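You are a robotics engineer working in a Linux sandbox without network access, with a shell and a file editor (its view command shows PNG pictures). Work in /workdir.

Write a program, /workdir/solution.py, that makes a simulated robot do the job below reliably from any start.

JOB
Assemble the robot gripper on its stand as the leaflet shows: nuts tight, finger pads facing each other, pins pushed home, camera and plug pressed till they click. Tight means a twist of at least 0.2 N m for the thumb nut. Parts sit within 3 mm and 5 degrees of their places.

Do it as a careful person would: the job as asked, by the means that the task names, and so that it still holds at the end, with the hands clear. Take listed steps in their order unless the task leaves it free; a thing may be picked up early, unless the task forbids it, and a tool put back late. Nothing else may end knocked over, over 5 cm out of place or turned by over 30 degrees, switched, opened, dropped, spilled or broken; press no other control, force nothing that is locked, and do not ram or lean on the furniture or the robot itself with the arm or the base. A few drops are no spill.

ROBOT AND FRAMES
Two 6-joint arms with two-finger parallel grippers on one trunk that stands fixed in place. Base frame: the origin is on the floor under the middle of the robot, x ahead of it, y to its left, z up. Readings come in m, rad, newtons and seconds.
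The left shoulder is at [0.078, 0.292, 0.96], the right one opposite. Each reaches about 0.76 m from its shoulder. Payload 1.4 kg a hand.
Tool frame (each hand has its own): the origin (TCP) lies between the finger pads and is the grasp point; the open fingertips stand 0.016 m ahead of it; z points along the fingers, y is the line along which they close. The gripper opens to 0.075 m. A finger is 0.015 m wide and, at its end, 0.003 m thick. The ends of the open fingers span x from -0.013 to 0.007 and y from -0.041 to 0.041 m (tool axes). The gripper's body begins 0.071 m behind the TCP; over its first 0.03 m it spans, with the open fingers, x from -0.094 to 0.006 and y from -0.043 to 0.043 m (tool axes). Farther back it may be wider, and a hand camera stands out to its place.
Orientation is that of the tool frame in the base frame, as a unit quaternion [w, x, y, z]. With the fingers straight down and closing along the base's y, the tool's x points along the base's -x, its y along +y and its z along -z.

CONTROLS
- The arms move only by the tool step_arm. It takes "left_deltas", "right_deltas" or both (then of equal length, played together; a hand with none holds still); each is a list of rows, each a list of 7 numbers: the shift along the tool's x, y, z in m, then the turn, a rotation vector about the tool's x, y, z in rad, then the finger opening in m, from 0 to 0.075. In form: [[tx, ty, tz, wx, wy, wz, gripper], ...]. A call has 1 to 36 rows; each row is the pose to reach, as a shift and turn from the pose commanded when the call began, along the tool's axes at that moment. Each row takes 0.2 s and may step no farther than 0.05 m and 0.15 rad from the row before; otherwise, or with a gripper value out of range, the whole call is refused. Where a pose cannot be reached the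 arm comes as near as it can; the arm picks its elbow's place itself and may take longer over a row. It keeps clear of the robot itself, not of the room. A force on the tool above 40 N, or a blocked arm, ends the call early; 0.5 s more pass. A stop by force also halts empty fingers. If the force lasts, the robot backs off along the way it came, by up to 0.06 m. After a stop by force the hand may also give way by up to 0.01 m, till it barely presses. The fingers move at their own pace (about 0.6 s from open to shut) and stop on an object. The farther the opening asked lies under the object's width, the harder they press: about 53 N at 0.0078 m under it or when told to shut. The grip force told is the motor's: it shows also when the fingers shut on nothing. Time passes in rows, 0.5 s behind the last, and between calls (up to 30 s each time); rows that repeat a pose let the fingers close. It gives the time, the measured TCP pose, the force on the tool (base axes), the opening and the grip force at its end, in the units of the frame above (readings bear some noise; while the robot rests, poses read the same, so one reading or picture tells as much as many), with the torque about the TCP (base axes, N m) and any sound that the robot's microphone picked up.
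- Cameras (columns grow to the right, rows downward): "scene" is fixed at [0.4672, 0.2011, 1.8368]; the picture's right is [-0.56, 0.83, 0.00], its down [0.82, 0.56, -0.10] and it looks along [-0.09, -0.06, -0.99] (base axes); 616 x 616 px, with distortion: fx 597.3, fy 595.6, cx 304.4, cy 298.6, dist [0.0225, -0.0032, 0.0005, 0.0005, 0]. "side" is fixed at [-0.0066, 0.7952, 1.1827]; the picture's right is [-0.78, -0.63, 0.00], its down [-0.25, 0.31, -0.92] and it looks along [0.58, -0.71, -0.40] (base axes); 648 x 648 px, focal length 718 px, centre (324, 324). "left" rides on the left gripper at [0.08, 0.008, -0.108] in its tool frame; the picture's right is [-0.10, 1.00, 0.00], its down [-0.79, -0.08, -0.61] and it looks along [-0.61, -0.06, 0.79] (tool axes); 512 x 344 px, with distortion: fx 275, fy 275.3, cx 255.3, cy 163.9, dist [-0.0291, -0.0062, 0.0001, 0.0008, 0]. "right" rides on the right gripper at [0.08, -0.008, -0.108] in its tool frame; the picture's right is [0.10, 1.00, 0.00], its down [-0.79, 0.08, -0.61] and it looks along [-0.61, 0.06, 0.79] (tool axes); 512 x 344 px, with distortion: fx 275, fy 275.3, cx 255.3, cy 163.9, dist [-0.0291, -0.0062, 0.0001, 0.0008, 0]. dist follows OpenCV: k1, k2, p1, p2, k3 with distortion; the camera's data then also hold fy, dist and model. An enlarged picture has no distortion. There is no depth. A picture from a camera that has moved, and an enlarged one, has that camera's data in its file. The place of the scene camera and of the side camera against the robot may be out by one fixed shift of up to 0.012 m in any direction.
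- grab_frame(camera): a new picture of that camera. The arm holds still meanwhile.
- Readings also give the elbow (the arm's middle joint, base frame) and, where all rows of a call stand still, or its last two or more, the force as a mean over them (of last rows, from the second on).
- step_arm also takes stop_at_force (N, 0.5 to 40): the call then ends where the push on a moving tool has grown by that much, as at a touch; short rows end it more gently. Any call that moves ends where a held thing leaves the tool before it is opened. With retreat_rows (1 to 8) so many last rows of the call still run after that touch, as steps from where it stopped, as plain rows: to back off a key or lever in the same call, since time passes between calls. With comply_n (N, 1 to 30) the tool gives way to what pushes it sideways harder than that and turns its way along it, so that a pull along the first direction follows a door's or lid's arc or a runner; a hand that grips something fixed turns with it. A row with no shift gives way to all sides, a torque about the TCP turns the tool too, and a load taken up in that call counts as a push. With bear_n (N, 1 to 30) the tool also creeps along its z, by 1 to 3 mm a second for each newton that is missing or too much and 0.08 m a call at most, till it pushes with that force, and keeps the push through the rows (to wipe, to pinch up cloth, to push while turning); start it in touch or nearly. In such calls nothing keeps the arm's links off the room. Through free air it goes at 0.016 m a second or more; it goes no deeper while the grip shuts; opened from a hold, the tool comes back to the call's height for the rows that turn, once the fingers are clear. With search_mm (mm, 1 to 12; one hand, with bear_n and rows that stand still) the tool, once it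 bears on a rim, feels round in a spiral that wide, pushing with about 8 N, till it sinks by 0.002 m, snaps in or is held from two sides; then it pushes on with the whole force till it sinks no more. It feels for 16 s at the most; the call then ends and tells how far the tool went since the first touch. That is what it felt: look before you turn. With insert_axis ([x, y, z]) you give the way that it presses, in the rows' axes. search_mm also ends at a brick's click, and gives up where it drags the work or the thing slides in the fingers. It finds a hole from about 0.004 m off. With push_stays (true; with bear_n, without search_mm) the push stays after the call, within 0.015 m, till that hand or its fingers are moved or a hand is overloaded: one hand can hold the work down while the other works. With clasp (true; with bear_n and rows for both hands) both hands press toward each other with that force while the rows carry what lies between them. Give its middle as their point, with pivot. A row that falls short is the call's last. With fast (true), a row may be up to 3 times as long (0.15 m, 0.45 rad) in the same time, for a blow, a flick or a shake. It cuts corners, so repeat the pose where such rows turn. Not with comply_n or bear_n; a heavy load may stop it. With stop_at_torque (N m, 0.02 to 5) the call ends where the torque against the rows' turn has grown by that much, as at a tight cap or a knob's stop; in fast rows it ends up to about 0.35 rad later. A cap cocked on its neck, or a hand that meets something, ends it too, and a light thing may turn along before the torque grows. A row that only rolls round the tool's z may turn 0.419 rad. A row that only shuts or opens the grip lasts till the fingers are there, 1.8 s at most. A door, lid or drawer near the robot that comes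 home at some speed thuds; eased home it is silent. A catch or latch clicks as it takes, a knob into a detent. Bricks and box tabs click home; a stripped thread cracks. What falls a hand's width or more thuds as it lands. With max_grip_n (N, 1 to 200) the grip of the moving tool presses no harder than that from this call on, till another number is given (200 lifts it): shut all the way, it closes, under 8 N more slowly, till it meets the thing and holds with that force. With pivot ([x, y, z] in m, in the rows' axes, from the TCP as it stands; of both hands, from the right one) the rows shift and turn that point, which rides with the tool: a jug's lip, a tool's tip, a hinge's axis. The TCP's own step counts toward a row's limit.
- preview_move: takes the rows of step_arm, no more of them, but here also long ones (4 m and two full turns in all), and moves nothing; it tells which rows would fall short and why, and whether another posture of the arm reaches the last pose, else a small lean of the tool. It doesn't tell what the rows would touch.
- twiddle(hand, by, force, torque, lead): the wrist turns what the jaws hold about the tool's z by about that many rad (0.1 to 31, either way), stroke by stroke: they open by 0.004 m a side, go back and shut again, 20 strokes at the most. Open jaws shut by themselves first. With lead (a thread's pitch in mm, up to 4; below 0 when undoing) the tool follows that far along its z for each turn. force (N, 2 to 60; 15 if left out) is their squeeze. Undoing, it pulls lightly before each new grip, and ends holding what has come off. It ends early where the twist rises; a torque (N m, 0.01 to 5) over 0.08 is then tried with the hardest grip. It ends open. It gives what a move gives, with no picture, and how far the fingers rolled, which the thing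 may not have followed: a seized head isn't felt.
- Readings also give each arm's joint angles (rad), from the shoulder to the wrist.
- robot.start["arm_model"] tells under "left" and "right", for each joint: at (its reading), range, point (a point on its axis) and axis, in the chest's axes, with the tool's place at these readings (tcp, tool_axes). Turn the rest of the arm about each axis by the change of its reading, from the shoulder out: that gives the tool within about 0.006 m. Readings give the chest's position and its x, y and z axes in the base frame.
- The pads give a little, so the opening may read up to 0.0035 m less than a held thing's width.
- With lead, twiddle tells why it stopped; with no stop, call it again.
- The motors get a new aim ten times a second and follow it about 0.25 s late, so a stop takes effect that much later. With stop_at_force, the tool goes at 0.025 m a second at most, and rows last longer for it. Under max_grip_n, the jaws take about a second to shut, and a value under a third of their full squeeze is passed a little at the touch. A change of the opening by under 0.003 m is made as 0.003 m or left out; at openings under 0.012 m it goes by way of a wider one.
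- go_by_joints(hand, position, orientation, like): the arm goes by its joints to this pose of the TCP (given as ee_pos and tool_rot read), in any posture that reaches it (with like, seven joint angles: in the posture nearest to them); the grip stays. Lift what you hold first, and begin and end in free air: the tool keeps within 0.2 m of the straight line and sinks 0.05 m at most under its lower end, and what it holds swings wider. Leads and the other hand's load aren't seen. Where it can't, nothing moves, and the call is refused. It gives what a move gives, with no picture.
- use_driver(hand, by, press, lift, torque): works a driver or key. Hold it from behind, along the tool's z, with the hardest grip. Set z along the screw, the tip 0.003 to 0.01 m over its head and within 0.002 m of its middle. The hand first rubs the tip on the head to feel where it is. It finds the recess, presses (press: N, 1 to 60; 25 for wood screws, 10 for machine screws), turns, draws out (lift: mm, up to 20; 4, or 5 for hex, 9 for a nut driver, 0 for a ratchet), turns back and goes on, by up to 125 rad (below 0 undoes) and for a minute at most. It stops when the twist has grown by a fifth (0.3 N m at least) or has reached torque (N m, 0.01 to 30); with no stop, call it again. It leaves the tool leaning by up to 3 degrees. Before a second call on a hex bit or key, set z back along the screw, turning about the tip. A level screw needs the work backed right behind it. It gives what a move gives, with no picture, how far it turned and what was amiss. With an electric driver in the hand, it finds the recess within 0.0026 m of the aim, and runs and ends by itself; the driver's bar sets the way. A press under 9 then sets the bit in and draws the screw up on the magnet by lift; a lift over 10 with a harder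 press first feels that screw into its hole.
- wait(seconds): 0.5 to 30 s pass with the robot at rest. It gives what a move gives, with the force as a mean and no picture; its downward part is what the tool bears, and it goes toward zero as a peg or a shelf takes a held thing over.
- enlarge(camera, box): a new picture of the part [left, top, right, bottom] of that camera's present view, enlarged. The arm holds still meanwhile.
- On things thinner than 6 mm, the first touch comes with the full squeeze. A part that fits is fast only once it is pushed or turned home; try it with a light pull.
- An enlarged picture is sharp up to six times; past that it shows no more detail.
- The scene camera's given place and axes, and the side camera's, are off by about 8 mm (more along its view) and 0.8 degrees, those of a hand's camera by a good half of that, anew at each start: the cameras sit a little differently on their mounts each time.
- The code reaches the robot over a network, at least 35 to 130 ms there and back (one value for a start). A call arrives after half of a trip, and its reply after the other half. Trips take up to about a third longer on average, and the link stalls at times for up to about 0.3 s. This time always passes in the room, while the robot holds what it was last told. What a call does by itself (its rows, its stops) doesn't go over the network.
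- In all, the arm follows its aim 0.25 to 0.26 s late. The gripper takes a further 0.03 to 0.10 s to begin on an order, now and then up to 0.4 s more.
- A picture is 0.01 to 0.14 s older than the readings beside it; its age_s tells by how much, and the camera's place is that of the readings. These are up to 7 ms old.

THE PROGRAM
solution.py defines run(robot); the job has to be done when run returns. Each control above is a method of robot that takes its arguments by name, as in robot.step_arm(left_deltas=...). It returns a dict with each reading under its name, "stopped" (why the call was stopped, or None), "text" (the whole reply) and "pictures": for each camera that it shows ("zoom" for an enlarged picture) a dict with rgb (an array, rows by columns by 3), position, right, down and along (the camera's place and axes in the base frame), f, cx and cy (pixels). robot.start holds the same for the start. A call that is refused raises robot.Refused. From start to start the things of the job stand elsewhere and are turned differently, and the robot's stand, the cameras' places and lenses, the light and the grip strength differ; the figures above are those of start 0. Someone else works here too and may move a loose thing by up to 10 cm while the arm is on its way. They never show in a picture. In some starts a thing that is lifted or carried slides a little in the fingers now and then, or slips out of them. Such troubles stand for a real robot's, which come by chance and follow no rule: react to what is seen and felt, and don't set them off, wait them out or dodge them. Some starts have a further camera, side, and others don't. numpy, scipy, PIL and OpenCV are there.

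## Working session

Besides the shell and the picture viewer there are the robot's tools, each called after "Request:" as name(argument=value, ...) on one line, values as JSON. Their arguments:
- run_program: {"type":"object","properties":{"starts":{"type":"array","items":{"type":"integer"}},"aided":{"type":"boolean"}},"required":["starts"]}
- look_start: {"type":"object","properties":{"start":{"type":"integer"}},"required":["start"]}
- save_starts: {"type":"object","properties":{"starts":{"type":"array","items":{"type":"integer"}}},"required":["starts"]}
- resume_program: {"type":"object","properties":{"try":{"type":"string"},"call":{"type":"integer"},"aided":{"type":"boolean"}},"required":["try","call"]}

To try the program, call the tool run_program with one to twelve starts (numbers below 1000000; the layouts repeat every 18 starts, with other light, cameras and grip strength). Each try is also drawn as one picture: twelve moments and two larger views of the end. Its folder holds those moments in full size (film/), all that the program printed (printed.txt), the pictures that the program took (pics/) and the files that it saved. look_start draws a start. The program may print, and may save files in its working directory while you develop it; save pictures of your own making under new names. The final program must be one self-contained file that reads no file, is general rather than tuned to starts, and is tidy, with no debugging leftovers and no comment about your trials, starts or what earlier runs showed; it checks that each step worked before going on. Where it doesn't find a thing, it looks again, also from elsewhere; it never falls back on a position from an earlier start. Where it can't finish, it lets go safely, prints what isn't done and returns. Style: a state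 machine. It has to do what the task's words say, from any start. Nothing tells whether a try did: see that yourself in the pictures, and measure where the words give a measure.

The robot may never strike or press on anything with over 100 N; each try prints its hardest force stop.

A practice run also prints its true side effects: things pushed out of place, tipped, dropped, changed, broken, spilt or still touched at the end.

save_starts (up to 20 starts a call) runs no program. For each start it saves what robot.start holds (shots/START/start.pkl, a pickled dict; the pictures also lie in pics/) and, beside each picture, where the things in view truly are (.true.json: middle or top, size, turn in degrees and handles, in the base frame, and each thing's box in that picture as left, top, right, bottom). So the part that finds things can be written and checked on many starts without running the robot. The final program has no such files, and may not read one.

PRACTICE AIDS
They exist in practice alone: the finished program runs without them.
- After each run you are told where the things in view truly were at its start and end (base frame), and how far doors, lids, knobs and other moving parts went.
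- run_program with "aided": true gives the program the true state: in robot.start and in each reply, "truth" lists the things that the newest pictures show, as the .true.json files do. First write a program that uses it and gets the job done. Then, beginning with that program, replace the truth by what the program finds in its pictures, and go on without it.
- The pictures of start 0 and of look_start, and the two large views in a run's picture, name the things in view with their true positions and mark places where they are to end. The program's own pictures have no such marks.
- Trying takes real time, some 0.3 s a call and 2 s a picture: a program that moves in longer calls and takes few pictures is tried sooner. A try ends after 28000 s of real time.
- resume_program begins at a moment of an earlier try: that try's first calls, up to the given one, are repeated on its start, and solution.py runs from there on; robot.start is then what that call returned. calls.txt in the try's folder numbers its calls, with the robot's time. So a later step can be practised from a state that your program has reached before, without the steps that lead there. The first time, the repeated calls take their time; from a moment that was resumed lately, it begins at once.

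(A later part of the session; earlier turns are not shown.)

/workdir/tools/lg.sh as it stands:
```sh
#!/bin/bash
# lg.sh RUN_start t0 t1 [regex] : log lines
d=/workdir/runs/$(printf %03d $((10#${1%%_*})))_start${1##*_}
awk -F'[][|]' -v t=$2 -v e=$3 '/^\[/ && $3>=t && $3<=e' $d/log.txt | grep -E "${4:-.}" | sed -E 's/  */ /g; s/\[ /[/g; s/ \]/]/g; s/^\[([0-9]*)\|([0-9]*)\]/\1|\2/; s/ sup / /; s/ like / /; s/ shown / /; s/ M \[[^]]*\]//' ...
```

View /workdir/runs/039_start65/film.png

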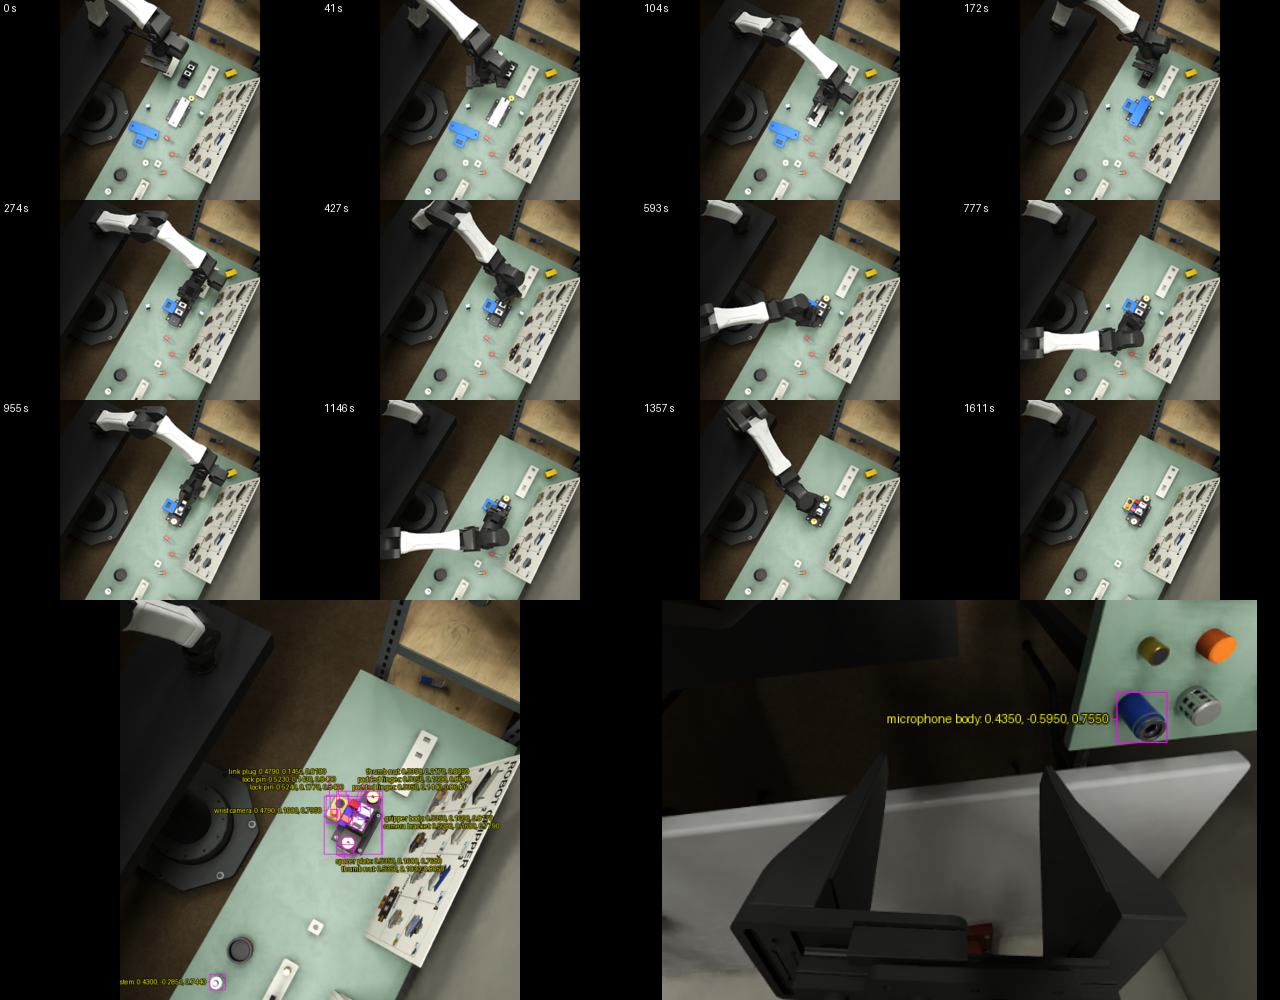

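```bash
cd /workdir && W=150 tools/lg.sh 39_65 1367 1560 'STATE|PLAN|examine|servo|fit#.*(finger|body)|seat|wider|at peck' | head -60
```

```text
662|1367 PLAN padded finger left 0.4 True take [0.361 0.35 -0.864] leave [0.501 -0.013 -0.866] [0.538 0.19 0.831]
662|1367 STATE take
668|1375 examine padded finger 0.61 sur 0 0.62 [0.3 0.4 -0.3 0.2 -0.2 -1.2]
668|1375 fit#300 left finger12 0.74 0.70 227 sur 0 z2.6 d [-0. 0.1 -0.2 0.1 -0. -0.1] sd 0.5 0.3
670|1377 fit#301 left finger12 0.74 0.85 228 sur 2 z2.6 d [-0.4 -0.4 0.5 -0. 0.1 -0.1] sd 0.8 0.3
670|1377 servo [-1.8 -1.7 -1.7 0.5 0.2 0.3]
672|1378 fit#302 left finger12 0.70 0.84 227 sur 2 z2.6 d [-0.6 0. 0.3 0. 0.1 0.1] sd 0.5 0.3
672|1378 servo [0.2 0.9 -0.3 0. -0.1 0.]
674|1380 fit#303 left finger12 0.67 0.82 229 sur 0 z2.2 d [-0.6 -0.1 0.1 0.1 0. -0.1] sd 0.7 0.3
674|1380 servo [1.9 1.6 2.2 -0.2 0. 0.2]
677|1382 fit#304 left finger12 0.64 0.72 230 sur 3 z2.2 d [-0.3 -0.3 0.3 0. 0. 0.] sd 0.5 0.3
677|1382 servo [-0.5 -0.6 -0.2 0.2 -0.3 -0.3]
679|1385 STATE carry
680|1386 examine padded finger 0.53 sur 0 None
680|1386 fit#305 left finger12 0.62 0.77 179 sur 0 z1.8 d [0.2 0.6 -0.2 0.5 -0.1 0.2] sd 2.4 1.6
680|1386 STATE bring
682|1391 examine padded finger 0.52 sur 0 None
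682|1391 fit#306 left finger12 0.57 0.87 183 sur 0 z1.8 d [-0.2 0. 0. 0.2 0. 0.1] sd 0.9 0.9
685|1393 fit#309 left body2 0.73 0.96 525 sur 0 z2.0 d [0. 0. 0.1 0. -0. -0.] sd 0.4 0.2
685|1393 STATE enter
687|1395 examine padded finger 0.56 sur 0 None
687|1395 fit#310 left finger12 0.60 0.91 176 sur 1 z1.8 d [-0. -0.4 0.1 0. -0.1 -0.] sd 0.9 0.9
690|1398 fit#313 left body2 0.69 0.92 562 sur 0 z2.0 d [0. 0.1 -0. 0. -0.1 -0.] sd 0.3 0.2
690|1398 fit#314 left finger12 0.60 0.91 185 sur 0 z1.8 d [0. -0. 0.1 0.2 -0.1 -0.] sd 0.6 0.7
690|1398 fit#315 left body2 0.69 0.93 562 sur 0 z2.0 d [0. 0. -0. 0. -0. -0.] sd 0.3 0.1
690|1398 servo [-1.5 2.3 -2.8 0. -0.3 -0.2]
695|1403 fit#316 left finger12 0.61 0.91 185 sur 0 z2.2 d [0.1 -0.1 0.1 0.1 -0.1 -0.1] sd 0.4 0.6
696|1404 fit#317 left body2 0.69 0.97 548 sur 7 z1.9 d [-0.5 0.2 0.3 0. -0. -0.] sd 0.4 0.1
696|1404 servo [0.6 -0.2 -1. -0.1 0.1 0.4]
699|1409 at peck [0. 0.] [-0.559 -1.505] [-0.8 -2.2 19.2 -0.2 0.2 0.]
703|1416 at peck [0.25 0.25] [-0.57 0.389] [0.2 -0.1 12.2 -0.4 0.2 -0.1]
704|1418 STATE press
708|1432 STATE release
710|1435 STATE check
713|1437 fit#320 left body2 0.71 0.86 576 sur 1 z2.2 d [0. -0.2 0.1 0. 0. 0.] sd 0.3 0.2
713|1437 fit#321 left finger12 0.66 0.76 171 sur 1 z2.2 d [0.1 -0.2 -0.7 0.4 -0. -0.4] sd 2.6 1.0
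713|1437 seat [0.1 -0.1 -0.1 0.3 0. -0.3] 0.4086867185398571
713|1437 STATE choose
719|1443 fit#328 scene finger13 0.70 0.82 216 sur 0 z5.9 d [-0. 0. 0. 0. 0. 0.] sd 0.4 0.2
719|1444 PLAN padded finger left 13.0 True take [0.209 -0.737 -0.643] leave [-0.024 -0.764 -0.645] [0.537 0.156 0.83]
719|1444 STATE take
724|1451 examine padded finger 0.59 sur 0 0.63 [0.2 0.1 0.2 0.1 -0.3 0.6]
724|1451 fit#332 left finger13 0.62 0.92 283 sur 0 z3.5 d [-0.1 0. -0.2 0. -0. 0.] sd 0.5 0.3
726|1454 fit#333 left finger13 0.67 0.87 270 sur 1 z4.2 d [0.4 1.3 -0.5 0.3 -0.1 0.1] sd 0.8 0.3
726|1454 servo [-2.3 -1.8 -0.9 -0.3 -0.7 -0.8]
729|1456 fit#334 left finger13 0.64 0.92 269 sur 4 z4.2 d [-0.4 0.4 -0.1 0.1 0. 0.] sd 0.6 0.3
729|1456 servo [-0.2 1.5 0.1 0.2 0.2 0.1]
731|1458 fit#335 left finger13 0.71 1.00 226 sur 5 z4.0 d [0.7 1.1 -0.1 0.2 -0.1 0.1] sd 0.7 0.3
731|1458 servo [1.5 -2. 0.8 0.2 -0.2 0.3]
733|1459 fit#336 left finger13 0.70 1.00 185 sur 3 z4.2 d [-0.1 1.2 -0.6 0.2 -0.1 0.] sd 0.5 0.2
733|1459 servo [-0.3 1.1 -0.3 -0.1 0. -0.2]
735|1463 STATE carry
736|1464 examine padded finger 0.57 sur 0 None
736|1464 fit#337 left finger13 0.57 1.00 91 sur 0 z3.1 d [-0.5 -0. 0.4 0. 0.3 0.1] sd 2.4 1.6
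736|1464 STATE bring
738|1468 examine padded finger 0.56 sur 0 None
738|1468 fit#338 left finger13 0.56 1.00 91 sur 0 z3.1 d [-0. 0. 0.5 0. 0.2 0.1] sd 1.2 0.9
740|1471 fit#340 left body2 0.40 0.79 264 sur 12 z1.9 d [1.1 -0.1 -0.8 0.1 -0.1 0.1] sd 0.9 0.2
740|1471 wider 0.34 0.69 [0. -2. 0.7 -0.2 -0.1 -0.2]
740|1471 STATE enter
```

```bash
cd /workdir; wc -l src/*.py; ls runs | tail -15; cat tools/build.sh
```

```text
    77 src/a_geo.py
    79 src/b_kin.py
   182 src/c_model.py
   245 src/d_pic.py
   129 src/e_parts.py
   159 src/f_belief.py
   172 src/g_fit.py
   259 src/h_hand.py
   135 src/i_room.py
   298 src/j_world.py
   286 src/k_plan.py
    43 src/l_steps.py
   692 src/m_job.py
   111 src/z_dev.py
  2867 total
038_start53
038_start63
038_start70
039_start54
039_start55
039_start57
039_start59
039_start60
039_start61
039_start64
039_start65
039_start67
039_start68
039_start69
039_start71
#!/bin/bash
cd /workdir
if [ "$1" = final ]; then cat src/[a-y]_*.py > solution.py; else cat src/[a-z]_*.py > solution.py; fi
python3 -m py_compile solution.py && wc -l solution.py
```

```bash
cd /workdir; cat src/m_job.py
```

```text
# ---------------------------------------------------------------- moving and looking

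class Worker:
    """The robot's skills."""

    def __init__(self, robot):
        self.robot, self.world, self.hand = robot, World(robot), None

    def park(self, hand):
        corners = route(self.world, hand, folded(hand.q[0]))[0] if self.world.room else [hand.q, folded(hand.q[0])]
        hand.follow(hand.spaced(corners + [folded(-1.05)]))
        self.hand = None

    def travel(self, hand, q, opening=None):
        """Go to some joint readings by a clear way. Only one hand is over the bench at a time."""
        if self.hand is not hand:
            if self.hand:
                self.park(self.hand)
            self.hand = hand
            hand.follow(hand.spaced([hand.q, folded(q[0])]))
        corners, cost = route(self.world, hand, q, opening or 0)
        log('route', len(corners), f'{cost:.1f}')
        hand.follow(hand.spaced(corners), opening)

    def settle(self, hand, goal, near, slack=2.5 * MM):
        """Move on till the readings tell that the tool is at a pose; the joints' friction makes it fall short."""
        sag, misses = hand.sag, []
        while len(misses) < 4 and apart(hand.tool.T, goal) > near:
            hand.go(goal)
            misses.append(goal[:3, 3] - hand.tool.T[:3, 3])
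            stuck = len(misses) == 4 and np.linalg.norm(np.mean(misses[2:], 0)) > near + slack
            if stuck or np.linalg.norm(hand.force) > 15 and -unit(misses[-1]) @ hand.force > 8:
                hand.sag = sag
                hand.grip(hand.asked, push=0)
                raise HeldBack("something holds the hand back")

    def look(self, hand, *things):
        return [self.world.watch(self.world.eyes[hand], thing) for thing in things]

    def servo(self, hand, goal, things, near, slack=2.5 * MM, least=0.0):
        """Look and move in turns till the tool is at goal(), which follows what is learnt.

        Tells whether the first of the things kept showing at least so well.
        """
        for _ in range(3):
            if self.look(hand, *things)[0] < least:
                return False
            log('servo', off(hand.tool.T, goal()))
            if apart(hand.tool.T, goal()) < near:
                break
            self.settle(hand, goal(), near, slack)
        return True

    def view(self, target, distance, azimuth=None, hand=None):
        """Bring the camera of the handier hand to where it has a point in view, and return that hand."""
        options = [(*view_posture(self.world, other, target, distance, azimuth), other)
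                   for other in ([hand] if hand else self.world.hands)]
        q, cost, hand = min(options, key=lambda option: option[1] + (option[2] is not self.hand))
        if cost > 20:
            return None
        self.travel(hand, q, OPEN)
        self.world.take_bearings(self.world.eyes[hand])
        return hand

    def look_round(self, hand):
        """Learn all that a hand's camera shows from where it is."""
        world, eye = self.world, self.world.eyes[hand]
        self.look(hand, *world.things)
        world.room.see(world.picture(eye), eye.frame.T)
        world.things = [thing for thing in world.things if thing.trust > -0.25 or thing.fitted]

    def search(self, eye, groups, **how):
        """Look for the things that are still missing, and keep a spare guess of each kind."""
        world = self.world
        for kinds in groups:
            missing = {kind: kind.count - sum(thing.kind is kind and thing.trust > -0.05 for thing in world.things)
                       for kind in kinds}
            if max(missing.values()) > 0:
                for merit, kind, T in world.candidates(eye, kinds, 4 + 3 * sum(map(abs, missing.values())), **how):
                    if missing[kind] > 0 or missing[kind] == 0 and kind.count > 1 and merit > 0.38:
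                        missing[kind] -= 1
                        world.add(eye, kind, T)

    def neighbours(self, thing, count=2):
        """Well-known things next to one; seeing them too tells more exactly where a camera is."""
        others = [other for other in self.world.things if other is not thing and (other.trust > SURE or other.fitted)]
        return sorted(others, key=lambda other: np.linalg.norm(other.middle - thing.middle) - other.kind.radius)[:count]

    def widest(self, thing, width, T, back):
        """The opening that keeps the jaws clearest of a part and of all else as they go in or out at a pose."""
        openings, costs = np.minimum(width + np.array([5, 7, 11, 16, 22, 30, 40]) * MM, OPEN), []
        for opening in openings:
            X = np.vstack([apply(T @ pose(-EZ * s * back), GRIPPER.jaws(opening)) for s in (0, 0.3, 0.6)])
            hard, piles, top = self.world.clearance(X, 0.0, thing)
            own = thing.shape.distance(apply(inv(thing.T), X)).min()
            gaps = np.array([hard, piles + 5 * MM, 2 * top + 4 * MM, own, (opening - width) / 2])
            costs.append(np.exp(-gaps / (3 * MM)).sum())
        return openings[np.argmin(costs)]

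    def farthest(self, hand, T, back, more, opening):
        """How far the empty hand can be drawn back from a pose: by `back`, and by up to `more` where there is room."""
        backs = back + np.linspace(0, more, 5)
        poses = np.array([T @ pose(-EZ * s) for s in backs])
        q, room = hand.reach(poses)
        clear = np.min(self.world.clearance(*hand.balls(q, opening, at=poses)), 0)
        return backs[max(np.cumprod((room > 0.05) & (clear > min(0.01, clear[0] - MM))).sum() - 1, 0)]

    def grasp(self, hand, thing, grasp, width, skew=pose()):
        """From just behind a part: go in, shut the jaws, and tell whether they hold it as they should."""
        def goal(back=0.0):
            return thing.T @ skew @ grasp @ pose(-EZ * back)

        opening = hand.asked
        hand.go(goal(3 * MM), step=0.008)
        with contextlib.suppress(HeldBack):
            self.servo(hand, goal, [thing], 1.2 * MM, 4.5 * MM)
        hand.grip(0, push=0)
        if not -3.5 * MM < hand.opening - width < 2.5 * MM:
            hand.grip(opening, push=0)
            return False
        local = inv(nudge(grasp, -difference(inv(thing.T @ skew) @ hand.tool.T, grasp) * [1, 0, 1, 0, 1, 0]))
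        thing.reset(hand.tool, local, in_jaws(local, 1.2))
        hand.held = thing
        return True

    def recheck(self, hand):
        """Look at the held part, which should sit in the jaws as believed. Returns how well it showed."""
        before = hand.held.local
        merit = self.world.examine(self.world.eyes[hand], hand.held)
        if apart(before, hand.held.local) > 4 * MM:
            raise Mishap(f"the {hand.held.kind.name} has shifted in the jaws")
        return merit

    def let_go(self, hand, back):
        """Open the jaws and draw them back."""
        thing, hand.held = hand.held, None
        hand.grip(self.widest(thing, hand.opening + MM, hand.tool.T, back), push=0)
        thing.attach(None)
        hand.go(hand.tool.T @ pose(-EZ * back), step=0.008)


# ---------------------------------------------------------------- the job

TRIES = 20


class Job(Worker):
    """The state machine. Each state is a method that does one thing, checks it and returns the next state."""

    def __init__(self, robot):
        super().__init__(robot)
        self.steps, self.step, self.plan = leaflet(), None, None
        self.banned, self.sought, self.lost_at, self.taken_from = [], set(), None, None
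        self.engaged, self.pushed, self.mishaps = False, 0, 0

    def loose(self, kind):
        """The parts of a kind that still have to be fitted, the surest first."""
        things = [thing for thing in self.world.things if thing.kind is kind and not thing.fitted]
        return sorted(things, key=lambda thing: -thing.trust)[:sum(s.kind is kind and not s.done for s in self.steps)]

    def lacking(self, kind):
        sure = [thing for thing in self.loose(kind) if thing.trust > SURE]
        return len(sure) < sum(step.kind is kind and not step.done for step in self.steps)

    def fitted(self):
        return [step.thing for step in self.steps[::-1] if step.done]

    def lose(self, thing):
        self.lost_at = thing.middle * [1, 1, 0] + EZ * BENCH
        self.world.things.remove(thing)
        self.sought.discard(thing.kind)
        return self.choose

    # ---- finding the parts

    def find_stand(self):
        world = self.world
        for hand in world.hands:
            self.park(hand)
        for eye in (world.scene, *world.eyes.values()):
            if eye.hand:
                eye.hand.follow(eye.hand.spaced([eye.hand.q, folded(0.5)]))
            found = world.candidates(eye, [STAND], 9)
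            if eye.hand:
                self.park(eye.hand)
            if found:
                T = found[0][2]
                T = STAND.resting(EZ, heading(T[:3, 0]) + math.pi * (T[0, 1] < 0), apply(T, STAND.middle))
                world.stand = self.steps[0].thing = Thing(world.belief, STAND, T)
                world.stand.fitted = True
                world.things.append(world.stand)
                world.watch(world.scene, world.stand)
                world.room = Room(T, world.picture(world.scene), world.scene.frame.T)
                return self.survey
        return self.finish

    def survey(self):
        """See the bench from above and from three sides with each hand; this also tells how the arms err."""
        world, T = self.world, self.world.stand.T
        self.search(world.scene, LOOKALIKES)
        for hand in world.hands:
            for along, back, turn in ((0.05, -0.06, -5), (-0.05, -0.04, -65), (0.22, -0.06, 45)):
                target = apply(T, [-hand.side * along, back, 0.02])
                if self.view(target, 0.38, heading(T[:3, 1]) + hand.side * turn * DEG, hand):
                    world.watch_jaws(hand)
                    self.look_round(hand)
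                    self.search(world.eyes[hand], LOOKALIKES)
        return self.choose

    def viewpoints(self):
        """Take up one view after another of where a part may be; yields the eye and how to search with it."""
        world, room, near = self.world, self.world.room, self.lost_at
        if near is not None:
            yield world.scene, dict(near=near)
            for azimuth in (None, 0.8, -0.8):
                if hand := self.view(near, 0.3, azimuth):
                    yield world.eyes[hand], dict(near=near)
        spots = [apply(room.T, [u, -0.03, 0]) for u in np.arange(room.low[0] + 0.1, room.high[0], 0.2)]
        spots.sort(key=lambda spot: np.linalg.norm(spot - (world.stand.middle if near is None else near)))
        for turn in (0, 0.9, -0.9):
            if self.hand:
                self.park(self.hand)
            yield world.scene, {}
            for spot in spots:
                if hand := self.view(spot, 0.3, heading(room.T[:3, 1]) + turn):
                    yield world.eyes[hand], {}

    def find(self):
        """Search for the first kind of part that is lacking, and take a close look at each doubtful find."""
        world = self.world
        kind = next(step.kind for step in self.steps if self.lacking(step.kind) and step.kind not in self.sought)
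        group = [kinds for kinds in LOOKALIKES if kind in kinds]
        views, inspected = self.viewpoints(), []
        while self.lacking(kind):
            doubtful = [thing for thing in self.loose(kind) if inspected.count(thing) < 2 and -0.12 < thing.trust <= SURE]
            if doubtful:
                thing = doubtful[0]
                azimuth = 0.6 - 1.2 * inspected.count(thing)
                inspected.append(thing)
                if hand := self.view(thing.middle, 0.16 + thing.kind.radius, azimuth):
                    self.look(hand, *self.neighbours(thing))
                    world.examine(world.eyes[hand], thing)
            elif (view := next(views, None)) is not None:
                eye, how = view
                if eye.hand:
                    self.look_round(eye.hand)
                stack = next((step for step in self.steps[:4] if not step.done), self.steps[4]).seat[2, 3]
                for rise in (0, 0.011, stack) if eye.hand else (0,):
                    self.search(eye, group, thorough=True, rise=rise, **how)
            else:
                self.sought.add(kind)
                break
        self.lost_at = None
        return self.choose

    def look_in_seat(self):
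        """A part that is missing may have slipped into its seat."""
        todo = [step for step in self.steps if not step.done]
        thing = Thing(self.world.belief, todo[0].kind, todo[0].goal())
        self.world.things.append(thing)
        for step in [step for step in todo if step.kind is thing.kind]:
            for step.out in (0.0, step.depth / 2):
                if self.gauge(step, thing) is not None and (plan := Plan(self.world, thing, step)).total < np.inf:
                    self.plan = plan
                    return self.check
            step.out = step.depth
        self.world.things.remove(thing)
        return self.choose

    def check_bench(self):
        """Follow the parts that have been moved, as far as the scene camera shows them."""
        world = self.world
        for thing in [thing for thing in world.things if not thing.fitted and thing.trust > SURE]:
            trust, merit = thing.trust, world.watch(world.scene, thing)
            thing.trust = trust
            if merit < 0.25:
                found = world.candidates(world.scene, [thing.kind], 4, thing.middle, but=thing)
                if found and found[0][0] > 0.45:
                    world.lay(thing, found[0][2])
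                    world.watch(world.scene, thing)
        for thing in world.things:
            if thing.trust > SURE and np.linalg.norm(thing.middle - thing.explained) > 0.005:
                thing.explained = thing.middle
                world.room.explain(thing.shape, thing.T)

    # ---- deciding

    def move_aside(self):
        """A plan to move a part that the growing assembly would hit or shut in, if there is one."""
        todo = [step for step in self.steps if not step.done]
        for k, step in enumerate(todo[1:], 1):
            ghosts = [Ghost(before.kind, before.goal()) for before in todo[:k]]
            for thing in self.loose(step.kind):
                X = apply(thing.T, thing.shape.cloud)
                gap = min(ghost.shape.distance(apply(inv(ghost.T), X)).min() for ghost in ghosts)
                if gap < 0.08 and thing.trust > SURE and np.linalg.norm(thing.middle - thing.settled) > 0.01:
                    later = Plan(self.world, thing, step, (), ghosts).total if gap > 0.01 else np.inf
                    if later > 8 and (plan := Plan(self.world, thing, step, self.banned, ghosts, True)).total < later - 1:
                        return plan
                    thing.settled = thing.middle
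        return None

    def make_way(self, things):
< truncated lines 306-411 >
...g.middle))
        log('down', off(plan.end, thing.T))
        T = shifted((thing.middle - apply(plan.end, thing.kind.middle)) * [1, 1, 0], plan.end)
        self.let_go(hand, plan.back)
        self.world.lay(thing, T)
        merit = self.world.examine(self.world.eyes[hand], thing)
        return self.lose(thing) if merit < SEEN else self.choose

    # ---- fitting a part

    def tool_for(self, out, aside=pose()):
        """The tool's pose that holds the part so far out of its seat."""
        return self.plan.step.goal(out) @ aside @ inv(self.plan.thing.local)

    def push(self, force):
        return self.plan.hand.pushing(-force * self.plan.step.goal()[:3, 2], self.plan.thing.T[:3, 3])

    def offset(self):
        return difference(self.plan.step.goal(), self.plan.thing.T)

    def clicked(self):
        return 0 < self.plan.step.clicks <= sum(hand.clicks for hand in self.world.hands)

    def bring(self):
        """Bring the part over its seat."""
        plan, step, hand, thing = self.plan, self.plan.step, self.plan.hand, self.plan.thing
        twin = min(thing.kind.twins(), key=lambda twin: apart(plan.end @ twin, step.goal()))
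        thing.shift_by(twin)
        plan.grasp, plan.end, self.taken_from = inv(twin) @ plan.grasp, step.goal(), self.taken_from @ twin
        self.travel(hand, hand.readings_for(self.tool_for(step.depth + 0.015)))
        merit = self.recheck(hand)
        if merit < 0.25:
            return self.put_back
        self.look(hand, *self.fitted())
        return self.enter

    def peck(self, spot):
        """Try the part on its seat, so far off the middle, and harder if it may be going in. Returns where it touched."""
        step, hand = self.plan.step, self.plan.hand
        aside, clear = pose([*spot, 0]), step.depth + 3 * MM
        hand.go(self.tool_for(clear, pose(self.offset()[:3] * [1, 1, 0])), self.tool_for(clear, aside), step=0.004)
        if np.linalg.norm(self.offset()[:2] - spot) > 0.8 * MM:
            hand.go(self.tool_for(clear, aside))
        hand.go(self.tool_for(step.depth - 2 * MM, aside), step=0.002, push=0)
        touch, self.pushed = self.offset()[:2], 3
        hand.go(self.tool_for(step.depth - 2 * MM, aside), push=self.push(self.pushed))
        log('at peck', spot / MM, touch / MM, off(step.goal(), self.plan.thing.T))
        if 2.2 * MM < step.depth - self.offset()[2] < 6 * MM and np.linalg.norm(self.offset()[:2] - spot) < 5 * MM:
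            self.bear(step.depth - 6 * MM, max(4, 0.4 * step.push), pose([*touch, 0]))
            log('at more', off(step.goal(), self.plan.thing.T))
        return touch

    def enter(self):
        """Start the part into its seat by pecks; each miss tells where the seat is not."""
        step, hand, thing = self.plan.step, self.plan.hand, self.plan.thing
        spots = np.moveaxis(np.mgrid[-24:25, -24:25], 0, -1) * 0.25 * MM
        for doubt in (1.3 * MM, 1.8 * MM, 2.5 * MM):
            hand.go(self.tool_for(step.depth + 4 * MM), step=0.008)
            self.recheck(hand)
            self.look(hand, *self.fitted())
            self.servo(hand, lambda: self.tool_for(step.depth + 3 * MM), [thing, step.host.thing], 1.5 * MM)
            chance = (1 + (spots ** 2).sum(-1) / (2 * doubt) ** 2) ** -3
            for _ in range(int(6 * doubt / MM)):
                spot = spots.reshape(-1, 2)[ndimage.gaussian_filter(chance, 4, mode="constant").argmax()]
                touch = self.peck(spot)
                if np.linalg.norm(self.offset()[:2] - spot) > (4 + 0.4 * self.pushed) * MM:
                    return self.withdraw
                if (self.pushed > 3 or self.offset()[2] <= step.depth - step.lead) and self.ease():
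                    return self.screw if step.kind is NUT else self.press
                chance *= 1 - 0.85 * np.exp(-(((spots - touch) ** 2).sum(-1) / (1.3 * MM) ** 2) ** 2)
            hand.go(self.tool_for(step.depth + 4 * MM, pose([*touch, 0])), step=0.004)
        return self.withdraw

    def withdraw(self):
        """Give up on this hold of the part; once it lies on the bench again it can be measured anew."""
        step, hand = self.plan.step, self.plan.hand
        hand.go(self.tool_for(step.depth + 0.015, pose(self.offset()[:3] * [1, 1, 0])), step=0.005)
        return self.put_back

    def bear(self, out, force, aside=pose()):
        """Change the push on the part, in rows too short to pass for a blocked arm, and no more than the wrist bears."""
        hand, begin = self.plan.hand, self.pushed
        force = min(force, WRIST / hand.lever(hand.q, self.plan.step.goal()))
        forces = np.linspace(begin, force, int(abs(force - begin) / (1.2 if force > begin else 4)) + 3)[1:]
        postures = np.array([hand.readings_for(self.tool_for(out, aside))] * len(forces))
        self.pushed = 0 if hand.follow(postures, push=[self.push(each) for each in forces])["stopped"] else force

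    def ease(self):
        """Take the push off again and tell whether the part is in its seat. If so, it shows where the seat is."""
        step, thing = self.plan.step, self.plan.thing
        self.bear(float(np.clip(self.offset()[2], 0, step.depth - step.lead - MM)), 0.7)
        log('at ease', off(step.goal(), thing.T))
        self.engaged = self.offset()[2] <= step.depth - step.lead
        if self.engaged:
            M = pose(self.offset()[:3] * [-1, -1, 0] @ step.seat[:3, :3].T) @ thing.seen_from(step.host.thing)[0]
            self.world.belief.learn(thing, step.host.thing, M, np.diag([1, 1, 0, 0, 0, 0]) / MM ** 2, np.zeros(6))
        return self.engaged

    def press(self):
        """Push the part home, harder and with a little rocking if it sticks."""
        step, hand, thing = self.plan.step, self.plan.hand, self.plan.thing
        self.pushed = 1
        hand.go(self.tool_for(0), step=0.004, push=self.push(self.pushed))
        log('at', off(step.goal(), thing.T))
        for share in (1, 1.15, 1.3):
            if share > 1:
                rocking = [turned(rot(EZ * k * math.pi / 3) @ EX * 1.5 * DEG, EZ * step.depth / 2) for k in range(12)]
                self.bear(0, 5)
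                hand.go(*[self.tool_for(0, aside) for aside in rocking], push=self.push(self.pushed))
            for force in np.linspace(self.pushed, share * step.push, 2 + step.push // 6)[1:]:
                self.bear(0, force)
                log('at', round(self.pushed), off(step.goal(), thing.T))
                weak = self.pushed < force
                if weak or self.clicked() or np.linalg.norm(hand.force) > 32:
                    break
            if not self.ease():
                return self.withdraw
            if self.clicked() or (weak if step.clicks else self.offset()[2] < 2 * MM):
                break
        return self.release

    def stroke_end(self, way, opening):
        """How far the open jaws can turn round the nut in one direction, and stay clear of the body."""
        hand, turns = self.plan.hand, way * np.linspace(0, 0.85, 18)
        poses = np.array([self.tool_for(0, turned(EZ * turn)) for turn in turns])
        q, room = hand.reach(poses)
        clear = self.world.clearance(*hand.balls(q, opening, at=poses), self.plan.thing)[0]
        return turns[max(np.cumprod((room > min(0.2, room[0] - 0.03)) & (clear > min(4 * MM, clear[0] - MM))).sum() - 1, 5)]

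    def arc(self, end):
        """Postures that take the hand round the nut's axis to an angle."""
        step, begin = self.plan.step, self.offset()[5]
        turns = np.linspace(begin, end, int(abs(end - begin) / 0.135) + 2)[1:]
        return np.array([self.plan.hand.readings_for(self.tool_for(step.out, turned(EZ * turn))) for turn in turns])

    def twist(self):
        """Twist the nut on a little at a time, and tell whether it stands up to well over the torque asked for."""
        hand, begin = self.plan.hand, self.offset()[5]
        for turn in np.arange(1, 6) * 3 * DEG:
            reply = hand.follow(self.arc(begin - turn)[[-1, -1]], push=0)
            log('at twist', reply[hand.name + "_wrist_torque"], round((begin - self.offset()[5]) / DEG, 1))
            if reply[hand.name + "_wrist_torque"][2] > 1.3 * TIGHT:
                return True
        return False

    def stroke(self, end):
        """Shut the jaws on the nut and turn it to an angle. Tells whether it came tight on the way."""
        hand = self.plan.hand
        for limit in np.array([1, 1.5, 2]) * TIGHT:
            if self.offset()[5] < end + 5 * DEG:
                break
            if not hand.follow(np.vstack([[hand.q] * 2, self.arc(end)]), 0, push=0, stop_at_torque=limit)["stopped"]:
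                break
            if self.twist():
                return True
        return False

    def screw(self):
        """Turn the nut down stroke by stroke till it is tight."""
        step, hand, opening = self.plan.step, self.plan.hand, self.plan.width + 9 * MM
        low, high = self.stroke_end(-1, opening), self.stroke_end(1, opening)
        log('at range', round(low / DEG), round(high / DEG))
        step.out = float(np.clip(step.out, 0, THREAD))
        hand.follow(self.arc(low), push=self.push(2))
        for _ in range(int((step.out / PITCH + 2.5) * 2 * math.pi / (high - low))):
            back = self.arc(high)
            hand.follow(np.vstack([[hand.q] * 2, back, back[[-1, -1]]]), opening)
            with contextlib.suppress(HeldBack):
                self.settle(hand, self.tool_for(step.out, turned(EZ * high)), 5 * MM)
            log('at back', off(step.goal(step.out), self.plan.thing.T))
            begin = self.offset()[5]
            step.tight = self.stroke(low)
            step.out = max(step.out - PITCH * (begin - self.offset()[5]) / (2 * math.pi), 0)
            log('at stroke', round((begin - self.offset()[5]) / DEG), step.tight, off(step.goal(step.out), self.plan.thing.T))
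            if step.tight:
                break
        hand.follow(np.array([hand.q] * 2), opening, push=0)
        hand.follow(self.arc(0))
        return self.release

    def release(self):
        step, hand, thing = self.plan.step, self.plan.hand, self.plan.thing
        step.out = float(np.clip(self.offset()[2], 0, step.depth)) if step.kind is not NUT else step.out
        self.let_go(hand, self.plan.back)
        self.engaged = False
        return self.check

    def gauge(self, step, thing):
        """How far a part stands out of its seat, seen from here or from elsewhere; None if it doesn't show there."""
        thing.reset(step.host.thing, step.seat @ pose(EZ * step.out), spread([0.35, 0.35, 2.5], 0.6))
        hand, shows = self.hand, False
        for turn in (None, -0.6, 0.6):
            if turn is not None:
                hand = self.view(thing.middle, 0.17 + thing.kind.radius, heading(self.world.stand.T[:3, 1]) + turn)
            if hand:
                self.look(hand, *[other for other in self.fitted() if other is not thing])
                shows |= self.look(hand, thing)[0] > 0.35
                log('seat', off(step.goal(), thing.T), np.sqrt(thing.doubt(step.host.thing)[2, 2]) / MM)
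                if shows and thing.doubt(step.host.thing)[2, 2] < (0.7 * MM) ** 2:
                    break
        out = difference(step.goal(), thing.T)[2]
        return out if shows and out > -3 * MM else None

    def check(self):
        step, thing = self.plan.step, self.plan.thing
        out = self.gauge(step, thing)
        if out is None:
            return self.lose(thing)
        step.home = out < step.slack and (self.clicked() if step.clicks else step.tight or not step.turns)
        step.out, step.tries = out, step.tries + (3 if out > step.slack else 4)
        if not step.home and step.tries < TRIES:
            return self.regrip
        step.thing, thing.fitted, self.banned = thing, True, []
        self.world.hands[0].clicks, self.world.hands[1].clicks = step.clicks, 0
        return self.choose

    def regrip(self):
        """Take hold again of a part that is not quite home, in the way that suits its seat best."""
        step, thing = self.plan.step, self.plan.thing
        if (plan := Plan(self.world, thing, step, self.banned)).total < np.inf:
            plan.grasp, plan.end, self.plan = inv(step.goal()) @ plan.end @ plan.grasp, step.goal(), plan
        plan, hand, tool = self.plan, self.plan.hand, thing.T @ self.plan.grasp
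        log('PLAN regrip', hand.name, f'{plan.total:.1f}', tool[:3, 2])
        self.travel(hand, hand.readings_for(tool @ pose(-EZ * plan.back)), self.widest(thing, plan.width, tool, plan.back))
        self.world.take_bearings(self.world.eyes[hand])
        self.look(hand, *self.fitted())
        self.servo(hand, lambda: thing.T @ plan.grasp @ pose(-EZ * plan.back), [thing], 2.5 * MM)
        if not self.grasp(hand, thing, plan.grasp, plan.width):
            self.banned.append((hand, tool))
            hand.go(tool @ pose(-EZ * plan.back), step=0.008)
            return self.check
        self.engaged = True
        return self.screw if thing.kind is NUT else self.press

    # ---- mishaps and the end

    def recover(self):
        """After a mishap: with the part still in hand, carry on with it; else get clear and look again."""
        hand = self.hand
        if hand is None:
            return self.choose if self.world.room else self.find_stand
        if hand.held and self.engaged:
            return self.release
        thing, hand.held = hand.held, None
        if thing:
            hand.grip(0, push=0)
        if thing and hand.opening > 3 * MM:
            hand.held = thing
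            thing.loosen(in_jaws(thing.local, 2))
            hand.go(shifted(EZ * 0.015, hand.tool.T), step=0.008)
            return self.carry
        back = self.farthest(hand, hand.tool.T, 0.0, 0.05, hand.opening)
        at_seat = thing and np.linalg.norm(self.offset()[:3]) < self.plan.step.depth + 0.02
        if thing:
            thing.attach(None)
            self.lose(thing)
        elif self.plan:
            self.banned.append((hand, hand.tool.T))
        self.engaged = False
        hand.go(hand.tool.T @ pose(-EZ * back), step=0.01)
        return self.look_in_seat if at_seat else self.choose

    def finish(self):
        hand = self.hand
        if hand and hand.held:
            return self.release if self.engaged else self.put_back
        if hand:
            self.park(hand)
        return None

    def work(self, state):
        """Go from state to state till the job is done or given up."""
        while state and self.mishaps < 40:
            try:
                state = STATE(self, state)
            except (Mishap, self.robot.Refused) as mishap:
                log('MISHAP', mishap)
                self.mishaps += 1
                state = self.recover if self.mishaps < 30 else self.finish
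        for step in self.steps[1:]:
            if not step.done or not step.home:
                print(f"Not done: the {step.kind.name} is {'in its seat, but not surely home' if step.done else 'not fitted'}.")
```

```bash
cd /workdir; sed -n 304,414p src/m_job.py
```

```text
    def make_way(self, things):
        """A plan to move a part that lies next to one of those that can't be taken, if there is one."""
        plans = [Plan(self.world, other, step, self.banned, aside=True) for step in self.steps if not step.done
                 for other in self.loose(step.kind) if other.trust > SURE and other not in things
                 and min(np.linalg.norm(other.middle - thing.middle) for thing in things) < 0.07 + other.kind.radius]
        return min((plan for plan in plans if plan.total < np.inf), key=lambda plan: plan.total, default=None)

    def choose(self):
        todo = [step for step in self.steps if not step.done]
        if not todo:
            return self.finish
        self.check_bench()
        if any(self.lacking(step.kind) and step.kind not in self.sought for step in todo):
            return self.find
        things = [thing for thing in self.loose(todo[0].kind) if thing.trust > 0]
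        todo[0].tries += 1
        if todo[0].tries > TRIES:
            return self.finish
        if not things:
            todo[0].tries += 5
            self.sought.discard(todo[0].kind)
            return self.look_in_seat
        self.plan = min((Plan(self.world, thing, step, self.banned) for thing in things
                         for step in todo if step.kind is thing.kind), key=lambda plan: plan.total)
        if self.plan.total == np.inf:
            self.plan = self.make_way(things)
        elif self.plan.final:
            self.plan = self.move_aside() or self.plan
        if self.plan is None:
            if hand := self.view(things[0].middle, 0.25, todo[0].tries % 3 - 1.0):
                self.look_round(hand)
                self.world.examine(self.world.eyes[hand], things[0])
            return self.choose
        log('PLAN', self.plan.thing.kind.name, self.plan.hand.name, f'{self.plan.total:.1f}', self.plan.final, 'take', (self.plan.thing.T @ self.plan.skew @ self.plan.grasp)[:3, 2], 'leave', (self.plan.end @ self.plan.grasp)[:3, 2], self.plan.end[:3, 3])
        return self.take

    # ---- handling a part

    def take(self):
        world, plan, hand, thing = self.world, self.plan, self.plan.hand, self.plan.thing
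        eye, expected = world.eyes[hand], thing.T

        def behind(back):
            return thing.T @ plan.skew @ plan.grasp @ pose(-EZ * back)

        opening = self.widest(thing, plan.width, behind(0), plan.back)
        self.travel(hand, hand.readings_for(behind(self.farthest(hand, behind(0), plan.back, 0.05, opening))), opening)
        world.take_bearings(eye)
        world.watch_jaws(hand)
        self.look(hand, *self.neighbours(thing))
        merit = world.examine(eye, thing)
        if merit < SEEN:
            return self.lose(thing)
        if apart(expected, thing.T) > 7 * MM:
            return self.choose
        hand.go(behind(plan.back - 5 * MM))
        if not self.servo(hand, lambda: behind(plan.back - 5 * MM), [thing], 2.5 * MM, least=0.2):
            return self.back_off
        self.taken_from = thing.T @ plan.skew
        if not self.grasp(hand, thing, plan.grasp, plan.width, plan.skew):
            return self.back_off
        out = plan.places[0].out
        hand.go(shifted(out * [1, 1, 0.11], hand.tool.T), shifted(out, hand.tool.T), step=0.008)
        return self.carry

    def back_off(self):
        """Leave a part alone that could not be gripped, and avoid that grasp from now on."""
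        plan, hand, thing = self.plan, self.plan.hand, self.plan.thing
        self.banned.append((hand, thing.T @ plan.skew @ plan.grasp))
        back = self.farthest(hand, hand.tool.T, 0.02, 0.05, hand.asked)
        hand.go(hand.tool.T @ pose(-EZ * back), step=0.01)
        thing.loosen(at_rest(thing.kind, thing.T, 2, 3))
        merit = self.world.examine(self.world.eyes[hand], thing)
        return self.lose(thing) if merit < SEEN else self.choose

    def carry(self):
        """See how the part sits in the jaws, and plan anew if that is not as planned."""
        plan, hand, thing = self.plan, self.plan.hand, self.plan.thing
        self.world.examine(self.world.eyes[hand], thing)
        if apart(inv(thing.local), plan.grasp) > 5 * MM:
            plan = Plan(self.world, thing, plan.step, self.banned, plan.ghosts, plan.aside)
            if plan.total == np.inf:
                return self.put_back
            self.plan = plan
        return self.bring if plan.final else self.set_down

    def put_back(self):
        """Set the part down on a free place, or else where it was taken, and avoid this grasp from now on."""
        plan = self.plan
        self.banned.append((plan.hand, self.taken_from @ plan.grasp))
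        self.plan = Plan(self.world, plan.thing, plan.step, self.banned, aside=True)
        if self.plan.total == np.inf:
            self.plan, plan.end = plan, self.taken_from
        return self.set_down

    def set_down(self):
        plan, hand, thing = self.plan, self.plan.hand, self.plan.thing

        def over(height):
            return shifted(EZ * height, plan.end) @ inv(thing.local)

        self.travel(hand, hand.readings_for(over(0.03)))
        self.recheck(hand)
        self.look(hand, *self.neighbours(thing))
        with contextlib.suppress(HeldBack):
            self.servo(hand, lambda: over(4 * MM), [thing], 1.5 * MM, 0.02)
            hand.go(over(0), step=0.002, push=hand.pushing(-2 * EZ, thing.middle))
        log('down', off(plan.end, thing.T))
        T = shifted((thing.middle - apply(plan.end, thing.kind.middle)) * [1, 1, 0], plan.end)
        self.let_go(hand, plan.back)
```

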